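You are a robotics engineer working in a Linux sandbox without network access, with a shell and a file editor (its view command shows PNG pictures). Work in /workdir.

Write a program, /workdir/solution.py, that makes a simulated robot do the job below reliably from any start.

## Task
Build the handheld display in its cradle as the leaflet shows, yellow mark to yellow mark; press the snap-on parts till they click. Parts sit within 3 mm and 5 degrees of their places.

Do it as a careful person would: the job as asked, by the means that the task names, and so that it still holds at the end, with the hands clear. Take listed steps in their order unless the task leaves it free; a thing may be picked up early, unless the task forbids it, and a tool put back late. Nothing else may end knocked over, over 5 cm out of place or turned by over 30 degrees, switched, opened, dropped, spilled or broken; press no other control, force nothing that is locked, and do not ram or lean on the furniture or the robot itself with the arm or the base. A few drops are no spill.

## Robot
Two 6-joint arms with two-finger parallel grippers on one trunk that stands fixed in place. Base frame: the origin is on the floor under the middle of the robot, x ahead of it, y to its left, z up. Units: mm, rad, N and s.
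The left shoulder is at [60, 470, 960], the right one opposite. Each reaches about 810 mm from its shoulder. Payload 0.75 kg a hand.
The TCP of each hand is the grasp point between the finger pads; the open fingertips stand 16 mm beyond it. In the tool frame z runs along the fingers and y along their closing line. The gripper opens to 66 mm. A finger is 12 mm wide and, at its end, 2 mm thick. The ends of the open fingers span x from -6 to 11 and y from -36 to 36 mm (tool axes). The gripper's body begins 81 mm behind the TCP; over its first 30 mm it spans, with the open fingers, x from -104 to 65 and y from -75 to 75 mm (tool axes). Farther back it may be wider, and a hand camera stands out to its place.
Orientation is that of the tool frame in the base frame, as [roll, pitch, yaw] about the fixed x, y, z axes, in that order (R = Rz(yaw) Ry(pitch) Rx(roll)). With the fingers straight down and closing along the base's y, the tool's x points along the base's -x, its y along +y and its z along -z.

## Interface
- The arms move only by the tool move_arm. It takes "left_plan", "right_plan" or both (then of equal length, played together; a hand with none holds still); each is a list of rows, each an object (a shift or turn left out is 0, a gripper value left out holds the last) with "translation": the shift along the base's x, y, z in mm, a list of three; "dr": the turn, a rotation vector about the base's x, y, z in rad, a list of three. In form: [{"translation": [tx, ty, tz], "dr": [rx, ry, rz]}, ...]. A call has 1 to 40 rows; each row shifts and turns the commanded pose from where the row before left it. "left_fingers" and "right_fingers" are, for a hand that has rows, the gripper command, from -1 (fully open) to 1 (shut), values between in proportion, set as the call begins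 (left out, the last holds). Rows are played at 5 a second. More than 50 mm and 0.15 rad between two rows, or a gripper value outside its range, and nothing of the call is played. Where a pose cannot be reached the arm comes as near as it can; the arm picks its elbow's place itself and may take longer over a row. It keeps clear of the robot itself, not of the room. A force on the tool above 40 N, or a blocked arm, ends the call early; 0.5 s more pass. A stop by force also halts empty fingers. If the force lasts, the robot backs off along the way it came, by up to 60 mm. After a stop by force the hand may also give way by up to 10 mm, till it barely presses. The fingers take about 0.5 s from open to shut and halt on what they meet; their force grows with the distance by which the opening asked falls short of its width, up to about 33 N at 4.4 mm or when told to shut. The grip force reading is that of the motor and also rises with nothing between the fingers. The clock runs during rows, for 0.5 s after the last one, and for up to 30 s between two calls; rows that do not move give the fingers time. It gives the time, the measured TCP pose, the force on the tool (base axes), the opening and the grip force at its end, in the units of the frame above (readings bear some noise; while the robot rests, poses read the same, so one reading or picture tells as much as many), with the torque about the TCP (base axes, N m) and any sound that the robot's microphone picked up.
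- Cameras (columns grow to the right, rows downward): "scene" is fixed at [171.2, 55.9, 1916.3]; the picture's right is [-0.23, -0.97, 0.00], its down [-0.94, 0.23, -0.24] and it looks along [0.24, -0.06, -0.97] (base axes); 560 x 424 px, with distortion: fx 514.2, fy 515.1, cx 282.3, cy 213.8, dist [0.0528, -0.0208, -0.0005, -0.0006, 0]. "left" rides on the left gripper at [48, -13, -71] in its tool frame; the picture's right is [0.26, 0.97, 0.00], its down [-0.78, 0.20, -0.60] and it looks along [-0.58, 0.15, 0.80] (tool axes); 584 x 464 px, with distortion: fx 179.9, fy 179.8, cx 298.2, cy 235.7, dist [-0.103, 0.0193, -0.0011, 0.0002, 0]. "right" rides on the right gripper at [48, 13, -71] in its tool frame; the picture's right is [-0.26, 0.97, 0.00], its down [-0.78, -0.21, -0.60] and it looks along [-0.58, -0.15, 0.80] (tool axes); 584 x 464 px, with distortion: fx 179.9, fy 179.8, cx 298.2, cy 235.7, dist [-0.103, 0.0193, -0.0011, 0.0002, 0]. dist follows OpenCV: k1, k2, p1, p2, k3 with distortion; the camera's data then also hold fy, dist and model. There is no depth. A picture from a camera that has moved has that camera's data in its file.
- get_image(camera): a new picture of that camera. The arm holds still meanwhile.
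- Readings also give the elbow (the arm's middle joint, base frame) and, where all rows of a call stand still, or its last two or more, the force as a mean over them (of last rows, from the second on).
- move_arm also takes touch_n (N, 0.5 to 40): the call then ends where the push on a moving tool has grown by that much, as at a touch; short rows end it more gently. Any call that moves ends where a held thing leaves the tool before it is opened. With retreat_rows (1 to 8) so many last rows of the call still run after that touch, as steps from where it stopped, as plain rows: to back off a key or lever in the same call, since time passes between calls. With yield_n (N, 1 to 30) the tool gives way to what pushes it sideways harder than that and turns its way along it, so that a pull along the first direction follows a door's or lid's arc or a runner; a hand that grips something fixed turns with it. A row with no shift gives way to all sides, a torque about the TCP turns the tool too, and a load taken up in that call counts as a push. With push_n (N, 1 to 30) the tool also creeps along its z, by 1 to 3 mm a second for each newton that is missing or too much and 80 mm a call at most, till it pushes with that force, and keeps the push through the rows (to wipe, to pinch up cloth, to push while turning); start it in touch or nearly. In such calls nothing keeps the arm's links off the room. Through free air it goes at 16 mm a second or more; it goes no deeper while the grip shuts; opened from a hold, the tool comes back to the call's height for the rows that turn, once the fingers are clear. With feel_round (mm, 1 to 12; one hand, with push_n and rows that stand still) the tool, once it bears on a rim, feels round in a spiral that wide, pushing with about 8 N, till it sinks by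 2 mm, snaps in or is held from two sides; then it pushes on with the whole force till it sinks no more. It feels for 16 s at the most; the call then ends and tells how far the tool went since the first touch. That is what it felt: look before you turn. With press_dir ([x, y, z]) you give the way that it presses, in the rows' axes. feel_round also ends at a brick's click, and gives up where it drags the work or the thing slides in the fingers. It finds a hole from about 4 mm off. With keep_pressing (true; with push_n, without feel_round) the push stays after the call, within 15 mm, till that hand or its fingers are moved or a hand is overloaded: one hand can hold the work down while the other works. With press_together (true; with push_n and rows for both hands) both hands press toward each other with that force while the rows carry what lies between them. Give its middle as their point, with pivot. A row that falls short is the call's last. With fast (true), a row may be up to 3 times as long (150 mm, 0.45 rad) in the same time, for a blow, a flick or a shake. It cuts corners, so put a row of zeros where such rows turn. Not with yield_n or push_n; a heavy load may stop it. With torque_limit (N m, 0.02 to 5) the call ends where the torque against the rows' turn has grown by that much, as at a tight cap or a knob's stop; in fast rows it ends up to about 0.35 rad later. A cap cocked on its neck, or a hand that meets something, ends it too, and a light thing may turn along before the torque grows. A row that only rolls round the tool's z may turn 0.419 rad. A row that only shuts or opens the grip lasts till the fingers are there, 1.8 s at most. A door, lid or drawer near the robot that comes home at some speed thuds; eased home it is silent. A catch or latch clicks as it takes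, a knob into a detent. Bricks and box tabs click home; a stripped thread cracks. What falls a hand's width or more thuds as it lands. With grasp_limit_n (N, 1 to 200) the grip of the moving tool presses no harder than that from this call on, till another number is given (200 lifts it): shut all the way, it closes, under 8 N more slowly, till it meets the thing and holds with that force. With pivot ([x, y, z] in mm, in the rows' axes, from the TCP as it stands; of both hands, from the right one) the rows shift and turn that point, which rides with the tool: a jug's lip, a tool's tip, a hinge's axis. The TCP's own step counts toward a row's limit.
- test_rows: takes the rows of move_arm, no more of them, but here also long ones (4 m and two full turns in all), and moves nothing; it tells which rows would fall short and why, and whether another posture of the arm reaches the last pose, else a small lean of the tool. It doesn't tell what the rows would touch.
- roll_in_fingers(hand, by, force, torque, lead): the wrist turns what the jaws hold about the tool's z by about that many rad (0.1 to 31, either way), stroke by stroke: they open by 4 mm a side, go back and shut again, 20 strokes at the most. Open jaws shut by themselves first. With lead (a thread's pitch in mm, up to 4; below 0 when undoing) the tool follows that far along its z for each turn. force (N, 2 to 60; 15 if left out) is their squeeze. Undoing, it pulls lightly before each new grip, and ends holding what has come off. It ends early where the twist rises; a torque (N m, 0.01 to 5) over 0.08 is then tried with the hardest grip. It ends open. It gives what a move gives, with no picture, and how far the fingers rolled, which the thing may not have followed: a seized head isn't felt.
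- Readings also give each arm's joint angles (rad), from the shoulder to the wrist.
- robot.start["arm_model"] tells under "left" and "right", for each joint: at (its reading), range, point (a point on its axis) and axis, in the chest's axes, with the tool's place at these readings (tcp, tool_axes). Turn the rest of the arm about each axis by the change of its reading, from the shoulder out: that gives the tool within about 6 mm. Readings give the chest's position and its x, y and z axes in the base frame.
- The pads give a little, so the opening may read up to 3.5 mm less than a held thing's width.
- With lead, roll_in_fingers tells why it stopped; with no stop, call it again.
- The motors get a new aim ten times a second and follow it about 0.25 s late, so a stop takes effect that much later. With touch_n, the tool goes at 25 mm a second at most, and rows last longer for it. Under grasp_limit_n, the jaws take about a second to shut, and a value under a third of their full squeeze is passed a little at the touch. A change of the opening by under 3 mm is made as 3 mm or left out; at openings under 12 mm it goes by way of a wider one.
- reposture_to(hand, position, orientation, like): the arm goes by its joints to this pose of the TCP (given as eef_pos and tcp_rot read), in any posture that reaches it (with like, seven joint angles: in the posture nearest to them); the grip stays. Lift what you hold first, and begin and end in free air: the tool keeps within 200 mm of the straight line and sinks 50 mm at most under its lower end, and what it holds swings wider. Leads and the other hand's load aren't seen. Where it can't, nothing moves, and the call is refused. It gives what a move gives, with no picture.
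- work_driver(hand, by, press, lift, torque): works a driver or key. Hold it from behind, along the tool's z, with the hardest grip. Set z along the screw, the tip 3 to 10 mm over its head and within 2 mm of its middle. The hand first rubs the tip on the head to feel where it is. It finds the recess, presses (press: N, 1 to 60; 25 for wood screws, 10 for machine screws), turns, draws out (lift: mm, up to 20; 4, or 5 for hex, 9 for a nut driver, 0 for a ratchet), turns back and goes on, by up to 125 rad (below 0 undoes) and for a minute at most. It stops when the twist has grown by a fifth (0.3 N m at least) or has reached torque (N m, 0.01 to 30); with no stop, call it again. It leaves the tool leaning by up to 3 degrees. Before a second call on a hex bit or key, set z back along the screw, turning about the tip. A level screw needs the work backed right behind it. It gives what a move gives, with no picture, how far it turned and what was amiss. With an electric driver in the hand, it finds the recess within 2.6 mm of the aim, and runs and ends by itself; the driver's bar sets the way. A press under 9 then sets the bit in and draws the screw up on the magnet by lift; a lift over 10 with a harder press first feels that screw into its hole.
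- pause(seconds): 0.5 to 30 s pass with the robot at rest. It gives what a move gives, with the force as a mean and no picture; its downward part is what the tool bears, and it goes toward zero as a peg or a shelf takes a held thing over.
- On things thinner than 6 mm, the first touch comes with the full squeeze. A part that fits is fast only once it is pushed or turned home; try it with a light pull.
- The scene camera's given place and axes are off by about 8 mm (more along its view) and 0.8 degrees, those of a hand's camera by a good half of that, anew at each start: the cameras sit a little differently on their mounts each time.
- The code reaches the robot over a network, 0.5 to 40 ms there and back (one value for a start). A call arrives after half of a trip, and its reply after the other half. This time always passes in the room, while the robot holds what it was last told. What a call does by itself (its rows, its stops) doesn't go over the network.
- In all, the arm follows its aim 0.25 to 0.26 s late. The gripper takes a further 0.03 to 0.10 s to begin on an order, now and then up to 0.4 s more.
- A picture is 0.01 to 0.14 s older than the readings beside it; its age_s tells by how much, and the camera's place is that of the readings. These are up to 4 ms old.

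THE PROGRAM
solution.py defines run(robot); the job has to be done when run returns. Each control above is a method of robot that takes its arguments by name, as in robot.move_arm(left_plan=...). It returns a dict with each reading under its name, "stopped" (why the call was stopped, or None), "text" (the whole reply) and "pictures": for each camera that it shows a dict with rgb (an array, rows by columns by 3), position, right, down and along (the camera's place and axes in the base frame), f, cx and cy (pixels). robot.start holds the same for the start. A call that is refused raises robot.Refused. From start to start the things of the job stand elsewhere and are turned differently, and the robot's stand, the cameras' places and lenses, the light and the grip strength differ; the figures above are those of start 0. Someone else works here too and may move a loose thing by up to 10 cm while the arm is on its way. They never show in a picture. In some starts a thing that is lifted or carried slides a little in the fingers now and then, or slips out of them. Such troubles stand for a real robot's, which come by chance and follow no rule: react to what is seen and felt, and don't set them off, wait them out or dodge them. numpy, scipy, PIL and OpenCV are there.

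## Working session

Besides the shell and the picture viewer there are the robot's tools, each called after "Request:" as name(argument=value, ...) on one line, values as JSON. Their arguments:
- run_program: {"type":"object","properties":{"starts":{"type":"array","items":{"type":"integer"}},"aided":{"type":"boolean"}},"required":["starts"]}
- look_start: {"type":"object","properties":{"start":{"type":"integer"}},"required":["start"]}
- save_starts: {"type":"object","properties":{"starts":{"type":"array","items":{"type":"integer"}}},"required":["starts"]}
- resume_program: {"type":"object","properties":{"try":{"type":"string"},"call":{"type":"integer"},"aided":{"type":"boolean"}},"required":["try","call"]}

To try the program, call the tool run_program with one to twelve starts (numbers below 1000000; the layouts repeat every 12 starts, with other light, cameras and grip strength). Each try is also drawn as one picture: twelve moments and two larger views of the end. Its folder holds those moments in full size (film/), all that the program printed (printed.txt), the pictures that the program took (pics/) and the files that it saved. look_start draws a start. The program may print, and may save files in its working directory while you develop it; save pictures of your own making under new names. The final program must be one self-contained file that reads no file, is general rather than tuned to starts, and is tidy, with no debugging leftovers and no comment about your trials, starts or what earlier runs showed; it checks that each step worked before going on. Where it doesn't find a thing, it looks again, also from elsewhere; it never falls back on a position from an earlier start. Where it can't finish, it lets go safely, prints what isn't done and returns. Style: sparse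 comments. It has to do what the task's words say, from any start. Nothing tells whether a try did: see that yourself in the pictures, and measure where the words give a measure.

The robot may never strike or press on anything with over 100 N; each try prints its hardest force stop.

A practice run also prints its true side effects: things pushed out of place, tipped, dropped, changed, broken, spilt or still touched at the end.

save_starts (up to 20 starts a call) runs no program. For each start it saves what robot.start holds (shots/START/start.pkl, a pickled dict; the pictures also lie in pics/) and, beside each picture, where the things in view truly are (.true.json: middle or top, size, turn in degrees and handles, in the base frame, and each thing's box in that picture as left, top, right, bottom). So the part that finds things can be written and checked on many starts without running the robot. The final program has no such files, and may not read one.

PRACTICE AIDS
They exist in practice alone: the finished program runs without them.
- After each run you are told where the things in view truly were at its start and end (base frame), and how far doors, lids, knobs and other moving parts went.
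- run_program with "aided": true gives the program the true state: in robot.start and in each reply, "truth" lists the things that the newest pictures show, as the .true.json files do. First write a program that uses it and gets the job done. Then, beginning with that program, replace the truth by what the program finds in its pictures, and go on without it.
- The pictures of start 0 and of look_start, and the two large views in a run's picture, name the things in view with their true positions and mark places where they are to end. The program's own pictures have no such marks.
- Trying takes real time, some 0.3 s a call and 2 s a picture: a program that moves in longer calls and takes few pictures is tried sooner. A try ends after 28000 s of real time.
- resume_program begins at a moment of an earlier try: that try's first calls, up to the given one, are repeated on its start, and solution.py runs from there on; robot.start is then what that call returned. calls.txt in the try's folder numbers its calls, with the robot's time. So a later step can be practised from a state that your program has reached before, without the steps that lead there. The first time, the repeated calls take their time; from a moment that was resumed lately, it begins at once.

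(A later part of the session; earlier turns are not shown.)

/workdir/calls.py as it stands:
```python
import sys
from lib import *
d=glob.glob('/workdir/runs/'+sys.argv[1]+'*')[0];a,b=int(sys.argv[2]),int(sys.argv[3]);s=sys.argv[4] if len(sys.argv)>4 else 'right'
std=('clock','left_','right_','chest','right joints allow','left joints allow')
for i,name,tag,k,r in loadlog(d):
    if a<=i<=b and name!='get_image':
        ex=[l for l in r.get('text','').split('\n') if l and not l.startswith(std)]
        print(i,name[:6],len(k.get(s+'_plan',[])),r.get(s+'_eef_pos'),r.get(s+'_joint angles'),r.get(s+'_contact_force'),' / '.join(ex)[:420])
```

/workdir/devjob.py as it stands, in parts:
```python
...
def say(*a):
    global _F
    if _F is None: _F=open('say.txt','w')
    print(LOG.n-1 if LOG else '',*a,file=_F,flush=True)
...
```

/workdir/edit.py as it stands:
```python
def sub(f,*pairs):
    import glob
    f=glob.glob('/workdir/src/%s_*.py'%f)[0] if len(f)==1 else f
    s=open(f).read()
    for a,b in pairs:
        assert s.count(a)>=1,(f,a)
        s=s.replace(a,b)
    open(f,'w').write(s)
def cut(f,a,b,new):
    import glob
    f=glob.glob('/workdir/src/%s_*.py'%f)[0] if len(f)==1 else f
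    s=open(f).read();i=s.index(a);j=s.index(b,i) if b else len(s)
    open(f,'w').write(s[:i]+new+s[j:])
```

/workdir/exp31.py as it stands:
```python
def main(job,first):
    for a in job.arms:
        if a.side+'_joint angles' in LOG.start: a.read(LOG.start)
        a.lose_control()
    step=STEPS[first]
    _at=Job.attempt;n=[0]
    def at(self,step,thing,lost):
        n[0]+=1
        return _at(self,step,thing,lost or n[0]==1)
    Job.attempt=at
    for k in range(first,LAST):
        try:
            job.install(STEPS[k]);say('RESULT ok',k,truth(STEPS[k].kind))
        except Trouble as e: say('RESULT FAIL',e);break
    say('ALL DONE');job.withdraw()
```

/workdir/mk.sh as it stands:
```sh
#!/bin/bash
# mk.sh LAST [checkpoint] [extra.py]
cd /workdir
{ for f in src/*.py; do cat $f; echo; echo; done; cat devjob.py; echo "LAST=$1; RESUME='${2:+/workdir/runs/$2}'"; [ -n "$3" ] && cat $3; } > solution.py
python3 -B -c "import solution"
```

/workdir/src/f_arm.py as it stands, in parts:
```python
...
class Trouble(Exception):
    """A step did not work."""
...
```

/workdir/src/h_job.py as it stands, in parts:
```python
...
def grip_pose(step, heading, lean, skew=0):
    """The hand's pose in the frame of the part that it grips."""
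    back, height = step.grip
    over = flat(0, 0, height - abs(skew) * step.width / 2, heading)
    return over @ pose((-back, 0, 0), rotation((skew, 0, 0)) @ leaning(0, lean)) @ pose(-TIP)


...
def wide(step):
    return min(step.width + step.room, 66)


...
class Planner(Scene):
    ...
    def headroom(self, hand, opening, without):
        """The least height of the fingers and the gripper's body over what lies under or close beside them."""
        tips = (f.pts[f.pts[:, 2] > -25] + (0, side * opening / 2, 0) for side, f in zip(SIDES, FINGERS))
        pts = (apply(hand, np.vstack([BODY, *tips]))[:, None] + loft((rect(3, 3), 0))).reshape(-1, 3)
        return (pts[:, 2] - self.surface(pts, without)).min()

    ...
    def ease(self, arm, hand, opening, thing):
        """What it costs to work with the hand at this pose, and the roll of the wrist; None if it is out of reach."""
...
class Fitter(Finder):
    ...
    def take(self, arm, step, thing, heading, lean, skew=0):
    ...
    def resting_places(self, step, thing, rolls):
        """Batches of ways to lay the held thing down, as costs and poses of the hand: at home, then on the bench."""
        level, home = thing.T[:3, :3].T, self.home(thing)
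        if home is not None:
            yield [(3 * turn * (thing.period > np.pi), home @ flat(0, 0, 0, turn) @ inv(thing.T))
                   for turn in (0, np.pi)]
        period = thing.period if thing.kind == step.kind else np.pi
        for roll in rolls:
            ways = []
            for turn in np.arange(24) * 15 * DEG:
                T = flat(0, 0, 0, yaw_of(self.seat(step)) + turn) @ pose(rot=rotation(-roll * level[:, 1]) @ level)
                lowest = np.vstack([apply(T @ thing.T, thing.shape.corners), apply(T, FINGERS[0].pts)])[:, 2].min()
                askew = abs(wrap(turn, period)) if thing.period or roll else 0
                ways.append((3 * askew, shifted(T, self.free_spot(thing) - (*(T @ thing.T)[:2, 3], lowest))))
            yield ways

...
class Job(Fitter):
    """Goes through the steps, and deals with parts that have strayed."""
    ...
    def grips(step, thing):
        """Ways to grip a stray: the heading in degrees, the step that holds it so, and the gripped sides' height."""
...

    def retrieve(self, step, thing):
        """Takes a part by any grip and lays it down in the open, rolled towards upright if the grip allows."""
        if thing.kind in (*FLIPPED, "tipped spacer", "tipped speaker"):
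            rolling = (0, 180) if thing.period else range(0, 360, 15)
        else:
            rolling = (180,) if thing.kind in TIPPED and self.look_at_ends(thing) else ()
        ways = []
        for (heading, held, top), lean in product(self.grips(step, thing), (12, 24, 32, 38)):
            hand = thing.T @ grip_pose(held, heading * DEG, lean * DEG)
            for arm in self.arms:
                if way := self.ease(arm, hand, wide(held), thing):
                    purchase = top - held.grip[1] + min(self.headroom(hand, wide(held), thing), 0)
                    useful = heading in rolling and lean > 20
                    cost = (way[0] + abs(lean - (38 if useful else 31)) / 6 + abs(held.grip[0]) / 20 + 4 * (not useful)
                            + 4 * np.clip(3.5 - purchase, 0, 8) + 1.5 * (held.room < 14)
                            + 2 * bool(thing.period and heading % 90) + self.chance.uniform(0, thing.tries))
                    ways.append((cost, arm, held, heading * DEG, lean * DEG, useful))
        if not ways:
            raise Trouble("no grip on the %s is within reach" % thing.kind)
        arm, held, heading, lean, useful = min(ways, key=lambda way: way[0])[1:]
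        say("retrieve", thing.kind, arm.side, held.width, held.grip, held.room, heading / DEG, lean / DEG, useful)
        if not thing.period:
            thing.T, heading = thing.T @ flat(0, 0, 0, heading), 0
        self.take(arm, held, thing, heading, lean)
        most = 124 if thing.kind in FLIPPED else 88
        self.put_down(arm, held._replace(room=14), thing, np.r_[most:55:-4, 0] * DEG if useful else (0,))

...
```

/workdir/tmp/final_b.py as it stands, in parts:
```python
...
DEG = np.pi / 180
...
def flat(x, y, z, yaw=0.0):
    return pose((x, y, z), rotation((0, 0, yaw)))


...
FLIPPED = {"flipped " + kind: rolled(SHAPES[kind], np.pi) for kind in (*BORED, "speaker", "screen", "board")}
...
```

```bash
cd /workdir && cp -r src tmp/src_v12 && python3 - <<'EOF'
from edit import *
cut('h','''        ways = []
        for (heading, held, top), lean in product(self.grips(step, thing), (12, 24, 32, 38)):''','''        most = 124 if thing.kind in FLIPPED else 88''','''        for skew in np.array([0, 7, -7, 14, -14] if thing.period else [0]) * DEG:
            if ways := list(self.rated_grips(step, thing, rolling, skew)):
                break
        else:
            raise Trouble("no grip on the %s is within reach" % thing.kind)
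        arm, held, heading, lean, useful = min(ways, key=lambda way: way[0])[1:]
        say("retrieve", thing.kind, arm.side, held.width, held.grip, held.room, heading / DEG, lean / DEG, skew / DEG, useful)
        if not thing.period:
            thing.T, heading = thing.T @ flat(0, 0, 0, heading), 0
        self.take(arm, held, thing, heading, lean, skew)
''')
sub('h',('''    def retrieve(self, step, thing):
''','''    def rated_grips(self, step, thing, rolling, skew):
        """The grips that are within reach, each with its cost; those headed one of the `rolling` ways are preferred."""
        for (heading, held, top), lean, arm in product(self.grips(step, thing), (12, 24, 32, 38), self.arms):
            hand = thing.T @ grip_pose(held, heading * DEG, lean * DEG, skew)
            if way := self.ease(arm, hand, wide(held), thing):
                purchase = top - held.grip[1] + min(self.headroom(hand, wide(held), thing), 0)
                useful = heading in rolling and lean > 20
                cost = (way[0] + abs(lean - (38 if useful else 31)) / 6 + abs(held.grip[0]) / 20 + 4 * (not useful)
                        + 4 * np.clip(3.5 - purchase, 0, 8) + 1.5 * (held.room < 14)
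                        + 2 * bool(thing.period and heading % 90) + self.chance.uniform(0, thing.tries))
                yield cost, arm, held, heading * DEG, lean * DEG, useful

    def retrieve(self, step, thing):
'''))
EOF
sed -n 742,785p src/h_job.py; ./mk.sh 13 056_start207/cp_12.pkl exp31.py; ls runs | tail -8; cat runs/060*/say.txt | grep -v nudge | head -60
```

```text
            if thing.kind == "board" and heading % 180 == 0:
                yield heading, step._replace(width=40, grip=(-27 * np.cos(heading * DEG), 3.5), room=room), 12

    def rated_grips(self, step, thing, rolling, skew):
        """The grips that are within reach, each with its cost; those headed one of the `rolling` ways are preferred."""
        for (heading, held, top), lean, arm in product(self.grips(step, thing), (12, 24, 32, 38), self.arms):
            hand = thing.T @ grip_pose(held, heading * DEG, lean * DEG, skew)
            if way := self.ease(arm, hand, wide(held), thing):
                purchase = top - held.grip[1] + min(self.headroom(hand, wide(held), thing), 0)
                useful = heading in rolling and lean > 20
                cost = (way[0] + abs(lean - (38 if useful else 31)) / 6 + abs(held.grip[0]) / 20 + 4 * (not useful)
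                        + 4 * np.clip(3.5 - purchase, 0, 8) + 1.5 * (held.room < 14)
                        + 2 * bool(thing.period and heading % 90) + self.chance.uniform(0, thing.tries))
                yield cost, arm, held, heading * DEG, lean * DEG, useful

    def retrieve(self, step, thing):
        """Takes a part by any grip and lays it down in the open, rolled towards upright if the grip allows."""
        if thing.kind in (*FLIPPED, "tipped spacer", "tipped speaker"):
            rolling = (0, 180) if thing.period else range(0, 360, 15)
        else:
            rolling = (180,) if thing.kind in TIPPED and self.look_at_ends(thing) else ()
        for skew in np.array([0, 7, -7, 14, -14] if thing.period else [0]) * DEG:
            if ways := list(self.rated_grips(step, thing, rolling, skew)):
                break
        else:
            raise Trouble("no grip on the %s is within reach" % thing.kind)
        arm, held, heading, lean, useful = min(ways, key=lambda way: way[0])[1:]
        say("retrieve", thing.kind, arm.side, held.width, held.grip, held.room, heading / DEG, lean / DEG, skew / DEG, useful)
        if not thing.period:
            thing.T, heading = thing.T @ flat(0, 0, 0, heading), 0
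        self.take(arm, held, thing, heading, lean, skew)
        most = 124 if thing.kind in FLIPPED else 88
        self.put_down(arm, held._replace(room=14), thing, np.r_[most:55:-4, 0] * DEG if useful else (0,))

    def shift_cover(self):
        """A spacer can fall in through the waiting cover's window."""
        for cover in self.things:
            if cover.kind == "cover" and not cover.strayed:
                cover.strayed = True
                try:
                    self.retrieve(next(step for step in STEPS if step.kind == "cover"), cover)
                except Trouble:
                    self.recover(cover)
                    T = cover.pose()
056_start207
056_start209
057_start209
058_start202
058_start207
058_start209
059_start209
060_start207
676      see panel holder OK 0.50 n668 s5 [  3.5  -0.9  -0.8   6.5   0.5 -22.1]
676   sight [(0.49, [594.0, 301.0, 754.0], 'bezel'), (0.49, [594.0, 301.0, 754.0], 'bezel'), (0.49, [594.0, 301.0, 754.0], 'bezel')]
681      see panel holder OK 0.37 n361 s26 [ 0.1  3.   0.1 -0.3 -0.9 12.1]
681   sight [(0.4, [594.0, 301.0, 753.0], 'bezel'), (0.4, [594.0, 301.0, 753.0], 'bezel')]
687      see panel holder OK 0.41 n509 s1 [-0.  -0.5 -0.1  0.1 -0.8  1.4]
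687   sight [(0.42, [595.0, 301.0, 753.0], 'bezel'), (0.4, [594.0, 301.0, 753.0], 'bezel'), (0.4, [594.0, 301.0, 753.0], 'bezel')]
692      see cradle OK 0.88 n164 s0 [ 0.1  0.2 -0.1  0.5 -0.7  0.3]
692      see shell OK 0.73 n102 s1 [-0.4 -0.1  0.2 -0.1  0.5  2.2]
692      see board NO 0.24 n48 s0 [ 0.2 -0.  -0.2 -0.1 -0.6  0.6]
692      see frame OK 0.88 n83 s10 [-1.1 -0.5  0.4  0.6  1.6  7.7]
692   sight [(0.27, [747.0, 68.0, 742.0], 'bezel'), (0.26, [746.0, 69.0, 742.0], 'bezel'), (0.06, [492.0, 58.0, 767.0], 'bezel')]
697      see panel holder OK 0.59 n703 s11 [ 0.1 -2.5 -0.6  5.4 -0.4 -6.4]
697   sight [(0.49, [595.0, 300.0, 755.0], 'bezel'), (0.48, [595.0, 300.0, 754.0], 'bezel')]
702      see panel holder OK 0.52 n754 s4 [-0.1  0.8  0.8 -4.6 -0.6  7.2]
702   sight [(0.46, [594.0, 301.0, 754.0], 'bezel'), (0.44, [594.0, 301.0, 754.0], 'bezel'), (0.13, [751.0, 163.0, 753.0], 'bezel')]
702   adopt bezel 0.4 [594.5 300.5 753.4] 72 8
706      see bezel OK 0.52 n274 s0 [ 0.2  0.5  0.  -2.3 -5.4 -0.4]
706 retrieve bezel left 50.4 (np.float64(-16.290000000000003), -1.5) 14 180.0 12.0 False
710      see bezel OK 0.72 n181 s1 [-0.1 -0.6 -0.1  6.6 -1.  -2.3]
713      see bezel OK 0.68 n286 s1 [0.3 0.1 0.4 3.1 1.6 2.8]
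718   gripped 50.2 9.1 [-1.5 -0.3  7.1]
719   put down [577.3 290.4 770.1] [-0.1 -0.2 -1. ]
733      see panel holder OK 0.47 n643 s2 [-0.  -0.6 -0.3 -3.1 -1.   2. ]
733   sight [(0.66, [583.0, 304.0, 752.0], 'bezel'), (0.61, [583.0, 304.0, 752.0], 'bezel'), (0.56, [583.0, 304.0, 753.0], 'bezel')]
736      see panel holder OK 0.37 n381 s2 [-0.1 -0.  -0.8 -2.3 -2.2  1.2]
736   sight [(0.47, [583.0, 304.0, 752.0], 'bezel'), (0.46, [583.0, 304.0, 752.0], 'bezel'), (0.46, [583.0, 304.0, 752.0], 'bezel')]
742      see panel holder OK 0.42 n480 s8 [-0.2 -0.3  0.2  0.9 -0.2 13.9]
742   sight [(0.51, [583.0, 304.0, 752.0], 'bezel'), (0.51, [583.0, 304.0, 752.0], 'bezel'), (0.5, [583.0, 304.0, 752.0], 'bezel')]
747      see cradle OK 0.88 n162 s1 [ 0.4  0.3 -0.   0.8 -1.  -0.1]
747      see shell OK 0.72 n101 s0 [-0.2 -0.   0.1  0.4 -0.5  2.1]
747      see board NO 0.24 n46 s0 [ 0.3  0.1 -0.1 -0.1 -0.4 -1.1]
747      see frame OK 0.90 n79 s5 [-0.7 -0.3  0.4  0.7  0.8  5.7]
747   sight [(0.31, [584.0, 304.0, 753.0], 'bezel'), (0.31, [584.0, 304.0, 752.0], 'bezel'), (0.31, [584.0, 304.0, 753.0], 'bezel')]
752      see panel holder OK 0.61 n705 s9 [-0.2 -1.3 -0.3  4.1  1.  -7.2]
752   sight [(0.31, [570.0, 299.0, 753.0], 'bezel'), (0.28, [569.0, 298.0, 755.0], 'bezel')]
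752   adopt bezel 0.47 [582.8 304.  752.3] 68 1
756      see bezel OK 0.69 n181 s0 [ 0.3  0.1 -0.2  4.7 -0.3 -0.6]
756 bezel left [ 30.   0. 180.   0.]
761      see bezel OK 0.74 n216 s0 [ 0.5  0.4 -0.3  0.3  5.3  2.8]
764      see bezel OK 0.66 n196 s1 [-0.3 -0.3  0.1  2.4  1.4 -0.6]
768   gripped 49.7 9.9 [-6.   1.5  3. ]
773      see cradle OK 0.79 n207 s0 [-0.1 -0.2 -0.1  0.7 -0.6  0.2]
773      see shell OK 0.63 n77 s3 [ 0.3 -0.2  0.   2.   0.5 -7.2]
773      see board OK 0.68 n322 s1 [-0.1 -0.2 -0.  -0.7  0.6 -3.8]
773      see frame OK 0.81 n41 s2 [ 0.1 -0.1 -0.2 -0.9  0.4  5.4]
773      see bezel OK 0.60 n221 s2 [  0.3   0.    0.5 -15.9  11.2  -8. ]
776      see cradle OK 0.78 n246 s0 [ 0.1 -0.  -0.1  0.7 -1.1 -0.3]
776      see shell OK 0.58 n78 s1 [-0.1  0.1  0.1 -0.1 -0.8 -3.5]
776      see board OK 0.63 n121 s1 [ 0.2 -0.2 -0.  -1.   1.4 -0.1]
776      see frame OK 0.63 n33 s0 [ 0.   0.  -0.1  0.   0.2  2. ]
776      see bezel OK 0.61 n189 s1 [-0.   0.1  0.2 -0.8  0.9  3.2]
778      see cradle OK 0.77 n268 s1 [-0.2  0.1  0.1 -0.   1.4 -1.2]
778      see shell OK 0.60 n83 s0 [-0.2  0.   0.   0.  -0.7  0.1]
778      see board OK 0.69 n235 s1 [-0.3  0.  -0.   0.9 -1.1 -0.9]
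778      see frame NO 0.35 n6 s0 [ 0.  -0.   0.  -0.  -0.   0.1]
778      see bezel NO 0.46 n209 s0 [ 0.   0.2  0.2 -1.7  2.2  2. ]
778   hover [-0.1  0.1 15.9  1.3  0.2 -0.7]
786   down [ 0.2  0.   1.3  0.4 -0.7  1.8]
791      see cradle OK 0.82 n299 s0 [-0.2  0.1 -0.1  0.9  1.2  0.1]
791      see shell OK 0.51 n117 s1 [ 0.   0.2  0.2 -0.2  0.3 -3.1]
```

```bash
cd /workdir && cat exp31.py > exp32.py && cat >> exp32.py <<'EOF'
_rg=Job.rated_grips
Job.rated_grips=lambda self,step,thing,rolling,skew: _rg(self,step,thing,rolling,skew) if abs(skew)>0.15 else []
EOF
./mk.sh 13 056_start207/cp_12.pkl exp32.py; sed -n 730,736p runs/055_start207/calls.txt | cut -c1-200
```

```text
730 1116.1 s reposture_to
731 1119.5 s move_arm
732 1120.8 s move_arm
733 1120.8 s get_image
734 1124.9 s move_arm
735 1126.2 s move_arm
736 1128.2 s move_arm
```

Request:
resume_program(try="055_start207", call=733, aided=true)

```text
start 207: the program ran to its end; ended at 1503 s after 209 calls; force stops 1, the hardest at 40 N; side effects: none; picture: runs/061_start207/film.png
truly, at the start (base frame, mm): back shell middle [368.0, -240.0, 752.0], turned -99.0 degrees; round speaker middle [490.0, -441.0, 745.0], turned -77.0 degrees; white spacer middle [615.0, -292.0, 752.0], turned -89.0 degrees; white spacer middle [616.0, -344.0, 752.0], turned -89.0 degrees; white spacer middle [618.0, -396.0, 752.0], turned -89.0 degrees; circuit board middle [440.0, 408.0, 771.0], turned -109.0 degrees; light guide middle [534.0, 418.0, 758.0], turned -114.0 degrees; diffuser middle [502.0, 331.0, 757.0], turned -111.0 degrees; black screen middle [470.0, 245.0, 758.0], turned -108.0 degrees; battery middle [379.0, -370.0, 745.0], turned -73.0 degrees; backlight frame middle [389.0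, 272.0, 763.0], turned -111.0 degrees; steel bezel middle [582.0, 302.0, 756.0], turned -111.0 degrees; front cover middle [519.0, -223.0, 751.0], turned -104.0 degrees; yellow key cap middle [665.0, -290.0, 752.0], turned -89.0 degrees; green key cap middle [666.0, -342.0, 752.0], turned -89.0 degrees; black wheel cap middle [668.0, -394.0, 754.0], turned -89.0 degrees
truly, at the end (base frame, mm): back shell middle [500.0, -10.0, 762.0], turned -90.0 degrees; circuit board middle [501.0, -10.0, 781.0], turned -90.0 degrees; black screen middle [501.0, 10.0, 779.0], turned -90.0 degrees; steel bezel middle [501.0, 10.0, 780.0], turned -90.0 degrees; front cover middle [519.0, -223.0, 751.0], turned -104.0 degrees; panel holder middle [509.0, 330.0, 748.0], turned -110.0 degrees; tare key middle [409.0, -852.0, 791.0], slid to -0.0 (shut 0.0, open 2.0); peg holder middle [638.0, -317.0, 745.0], turned -90.0 degrees; bench scale middle [335.0, -910.0, 778.0], turned 90.0 degrees
truly, parts that move: tare key slides from 0 (shut) to 2 (open) mm: -0 at the start, -0 to -0 on the way, -0 at the end
```

```bash
cd /workdir && grep -v "nudge\|  see " runs/061_start207/say.txt | cut -c1-220 | head -70
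```

```text
676   sight [(0.5, [594.0, 301.0, 754.0], 'bezel'), (0.5, [594.0, 301.0, 754.0], 'bezel'), (0.5, [594.0, 301.0, 754.0], 'bezel')]
681   sight [(0.41, [594.0, 301.0, 753.0], 'bezel'), (0.41, [594.0, 301.0, 753.0], 'bezel')]
687   sight [(0.41, [595.0, 301.0, 753.0], 'bezel'), (0.41, [594.0, 301.0, 753.0], 'bezel'), (0.41, [594.0, 301.0, 753.0], 'bezel')]
692   sight [(0.06, [491.0, 63.0, 766.0], 'bezel'), (0.06, [491.0, 58.0, 767.0], 'bezel')]
697   sight [(0.49, [595.0, 300.0, 754.0], 'bezel'), (0.48, [595.0, 300.0, 755.0], 'bezel'), (0.08, [422.0, 415.0, 757.0], 'bezel')]
702   sight [(0.46, [594.0, 301.0, 754.0], 'bezel'), (0.44, [594.0, 301.0, 753.0], 'bezel'), (0.44, [594.0, 301.0, 753.0], 'bezel')]
702   adopt bezel 0.41 [594.2 300.6 753.2] 72 8
706 retrieve bezel left 50.4 (np.float64(16.290000000000003), -1.5) 14 180.0 32.0 14.0 False
724   STOP stopped in row 1 (left hand): the force on the tool passed its limit at 40 N (the readings are from after the 
724   gripped 45.1 8.8 [3.2 1.1 3.5]
724 TROUBLE the bezel is not in the fingers
732   sight [(0.49, [596.0, 317.0, 753.0], 'bezel'), (0.09, [589.0, 298.0, 753.0], 'bezel')]
735   sight [(0.43, [596.0, 316.0, 754.0], 'bezel'), (0.43, [596.0, 316.0, 754.0], 'bezel'), (0.1, [588.0, 298.0, 753.0], 'bezel')]
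741   sight [(0.5, [596.0, 318.0, 752.0], 'bezel'), (0.47, [596.0, 318.0, 752.0], 'bezel'), (0.13, [752.0, 166.0, 753.0], 'bezel')]
746   sight [(0.22, [743.0, 68.0, 742.0], 'bezel'), (0.06, [492.0, 58.0, 766.0], 'bezel')]
751   sight []
756   sight [(0.39, [596.0, 317.0, 754.0], 'bezel'), (0.39, [596.0, 317.0, 754.0], 'bezel'), (0.38, [597.0, 317.0, 755.0], 'bezel')]
761   sight [(0.36, [596.0, 317.0, 754.0], 'bezel'), (0.31, [596.0, 318.0, 753.0], 'bezel'), (0.19, [588.0, 329.0, 752.0], 'bezel')]
766   sight [(0.53, [598.0, 317.0, 751.0], 'bezel'), (0.53, [598.0, 317.0, 751.0], 'bezel'), (0.15, [587.0, 309.0, 755.0], 'bezel')]
771   sight []
776   sight []
781   sight [(0.09, [489.0, 4.0, 783.0], 'bezel'), (0.08, [489.0, 5.0, 783.0], 'bezel'), (0.08, [477.0, 60.0, 767.0], 'bezel')]
787   sight []
792   sight []
797   sight [(0.16, [748.0, -213.0, 739.0], 'bezel'), (0.16, [748.0, -213.0, 738.0], 'bezel'), (0.14, [756.0, -213.0, 737.0], 'bezel')]
802   sight [(0.27, [736.0, -202.0, 739.0], 'bezel'), (0.25, [735.0, -204.0, 740.0], 'bezel')]
807   sight []
812   sight []
817   sight []
822   sight []
822   adopt bezel 0.43 [595.9 316.3 753.5] 74 11
827 bezel left [ 27.   3. 180.   0.]
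843   gripped 50.0 9.5 [4.5 0.9 6.9]
853   hover [ 1.1  0.3 16.2  1.6 -5.2 -1.3]
861   down [-0.2  0.1  1.4 -4.3 -1.6 -1.8]
866   left True [-0.2  0.1  0.9 -0.2 -0.1  2.9]
873   touch [2.  1.3 0.5]
874    press 4 [-0.1 -0.1 -0.2] F [ 7.6 -5.4 13. ]
875    press 8 [-0.2  0.1 -0.3] F [ 8.1 -6.6 14.7]
876    press 12 [-0.7  0.7 -0.4] F [-6.8  4.7 16.9]
877    TEXT ['heard: snap']
877    press 16 [-1.1  1.1 -1.6] F [10.8 -8.  22.9]
882   left True [-0.1 -0.1  0.1 -0.   0.   5.4]
882 RESULT ok 12 [('eel bezel', [501.0, 10.0, 780.0], -90.0, 0)]
882 ALL DONE
```

```bash
cd /workdir && awk '$1>=706 && $1<=726' runs/061_start207/say.txt | cut -c1-220; python3 calls.py 061_start207 706 726 left 2>&1 | cut -c1-250
```

```text
706      see bezel OK 0.52 n272 s0 [-0.   0.2 -0.1 -5.1 -7.5  0.6]
706 retrieve bezel left 50.4 (np.float64(16.290000000000003), -1.5) 14 180.0 32.0 14.0 False
711      see bezel OK 0.68 n285 s0 [ 0.  -0.2  0.2 -1.4  1.4  2.9]
714      see bezel OK 0.57 n239 s1 [-0.1 -0.3  0.1 -0.6  1.8 -3.2]
714    nudge [ 1.6  0.4 30.2] F [2.5 0.5 2.3]
715    nudge [ 0.1  0.7 25.5] F [-13.4   1.1   2.8]
716    nudge [-0.7 -0.9 21.7] F [-8.5  0.7  2.1]
717    nudge [ 0.7 -0.6 20.3] F [1.1 0.1 3.1]
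718    nudge [ 0.5  0.6 18.2] F [-1.5 -0.2  3. ]
719    nudge [-0.2  0.8 14.8] F [-6.9  1.3  2.6]
720    nudge [-0.2  0.6 11.9] F [-7.4  0.9  3.2]
721    nudge [ 0.3  0.3 10.3] F [-3.5  2.6  4.7]
722    nudge [-1.  -0.5  5.6] F [-6.3  1.3  2.9]
723    nudge [-0.7 -0.6  5.2] F [-9.1  1.8  7.6]
724   STOP stopped in row 1 (left hand): the force on the tool passed its limit at 40 N (the readings are from after the 
724   gripped 45.1 8.8 [3.2 1.1 3.5]
724 TROUBLE the bezel is not in the fingers
707 move_a 7 [579.7, 313.1, 834.7] [0.19, 0.565, 0.0, 1.628, 0.56, 0.557, 2.234] [-0.8, 0.1, -5.0] 
708 move_a 18 [613.6, 358.5, 837.2] [0.002, 0.953, 0.0, 0.895, 0.595, 1.408, 1.148] [-15.2, -0.5, 0.0] 
709 move_a 5 [614.1, 359.1, 814.9] [0.002, 0.986, 0.0, 0.906, 0.599, 1.37, 1.121] [-9.2, 0.2, 2.2] 
710 move_a 3 [614.0, 358.9, 814.1] [0.002, 0.988, 0.0, 0.906, 0.599, 1.37, 1.121] [-9.7, -1.2, 2.4] 
712 move_a 7 [603.4, 321.9, 808.7] [0.066, 0.942, 0.0, 1.018, 0.623, 1.267, 1.126] [15.7, -0.3, -3.7] 
713 move_a 5 [602.9, 321.9, 793.7] [0.068, 0.963, 0.0, 1.026, 0.625, 1.237, 1.11] [2.5, 0.5, 2.3] 
715 move_a 1 [601.5, 322.1, 788.9] [0.068, 0.972, 0.0, 1.026, 0.625, 1.237, 1.11] [-13.4, 1.1, 2.8] 
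716 move_a 1 [600.8, 320.6, 785.2] [0.072, 0.981, 0.0, 1.025, 0.627, 1.234, 1.11] [-8.5, 0.7, 2.1] 
717 move_a 1 [602.1, 320.9, 783.7] [0.07, 0.983, 0.0, 1.025, 0.628, 1.227, 1.098] [1.1, 0.1, 3.1] 
718 move_a 1 [601.9, 322.1, 781.6] [0.068, 0.986, 0.0, 1.025, 0.628, 1.225, 1.096] [-1.5, -0.2, 3.0] 
719 move_a 1 [601.3, 322.2, 778.2] [0.068, 0.993, 0.0, 1.025, 0.628, 1.223, 1.096] [-6.9, 1.3, 2.6] 
720 move_a 1 [601.3, 322.0, 775.3] [0.068, 0.998, 0.0, 1.025, 0.63, 1.22, 1.096] [-7.4, 0.9, 3.2] 
721 move_a 1 [601.8, 321.8, 773.7] [0.07, 1.0, 0.0, 1.025, 0.632, 1.213, 1.093] [-3.5, 2.6, 4.7] 
722 move_a 1 [600.6, 321.0, 769.0] [0.072, 1.009, 0.0, 1.025, 0.632, 1.21, 1.091] [-6.3, 1.3, 2.9] 
723 move_a 1 [600.9, 320.9, 768.5] [0.07, 1.011, 0.0, 1.025, 0.635, 1.21, 1.087] [-9.1, 1.8, 7.6] 
724 move_a 10 [597.5, 322.7, 766.5] [0.066, 1.016, 0.0, 1.021, 0.632, 1.227, 1.094] [3.2, 1.1, 3.5] stops so far: 1, the hardest at 40 N / stopped in row 1 (left hand): the force on the tool passed its limit at 40 N (the readings are from after the s
725 move_a 5 [598.9, 322.2, 767.4] [0.066, 1.016, 0.0, 1.021, 0.637, 1.222, 1.096] [3.3, 0.2, 0.2] stops so far: 1, the hardest at 40 N
726 move_a 13 [602.5, 320.4, 847.8] [0.07, 0.887, 0.0, 0.99, 0.611, 1.34, 1.182] [-0.5, 0.7, -4.4] stops so far: 1, the hardest at 40 N
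```

```bash
cd /workdir && python3 - <<'EOF'
from edit import *
sub('h',('np.array([0, 7, -7, 14, -14] if thing.period else [0]) * DEG','np.array([0, 4, -4, 8, -8, 13, -13] if thing.period else [0]) * DEG'))
EOF
./mk.sh 18 && cat rs.py && cat mv.py | head -30
```

```text
# rs.py RUN : per drop summary
import sys,re
from lib import *
KEY={'knob':'wheel','red cap':'red key','yellow cap':'yellow key','green cap':'green key','cover':'front cover'}
for d in sorted(glob.glob('/workdir/runs/'+sys.argv[1]+'*')):
    T={e[0]:e[4].get('truth',[]) for e in loadlog(d) if e[1]=='get_image'}
    S=open(d+'/say.txt').read().split('\n');print('==',d[-12:]);cur=None
    for l in S:
        m=re.match(r'(\d+) (DROPPED (.*?) \[|TROUBLE the part slipped|RESULT|  adopt|retrieve|CHECKPOINT)',l)
        k=re.match(r'\d+ ([a-z][a-z ]+) (left|right) \[',l)
        if k and not k.group(1).startswith('retr'): kind=k.group(1)
        if not m: continue
        n=int(m.group(1))
        if 'DROPPED' in l or 'slipped' in l and not cur:
            cur=n;k=min(x for x in T if x>n)
            print(' ',n,kind,'hand',re.findall(r'\[[^\]]*\]',l)[:1],'->',[(t['centre'],t.get('yaw'),t.get('tilt')) for t in T[k] if KEY.get(kind,kind) in t['name']][-4:])
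        elif 'RESULT' in l: print('    ',' '.join(l.split()[:4]),'calls',n-(cur or n))
        elif 'CHECKPOINT' in l: cur=None
from lib import *
import os
n=0
for d in sorted(glob.glob('/workdir/runs/0[2-6]*')):
    if not os.path.exists(d+'/log.pkl'): continue
    L=loadlog(d)
    if 'arm_model' not in L[0][4] or not any('truth' in e[4] for e in L[:5]): continue
    n+=1;first={};done=set();hands=[]
    for i,name,tag,a,r in L:
        if 'left_eef_pos' in r: hands+= [r['left_eef_pos'],r['right_eef_pos']]
        for t in r.get('truth',[]):
            k=t['name'];c=np.array(t['centre'])
            if k=='white spacer' or k in done: continue
            if k not in first: first[k]=(c,t.get('yaw'));continue
            c0=first[k][0]
            if np.linalg.norm(c-c0)>15:
                done.add(k);H=np.array(hands)
                if np.linalg.norm(H-c0,axis=1).min()>32: print(os.path.basename(d),i,k,c0,first[k][1],'->',c,t.get('yaw'),round(np.linalg.norm(c-c0)))
print(n)
```

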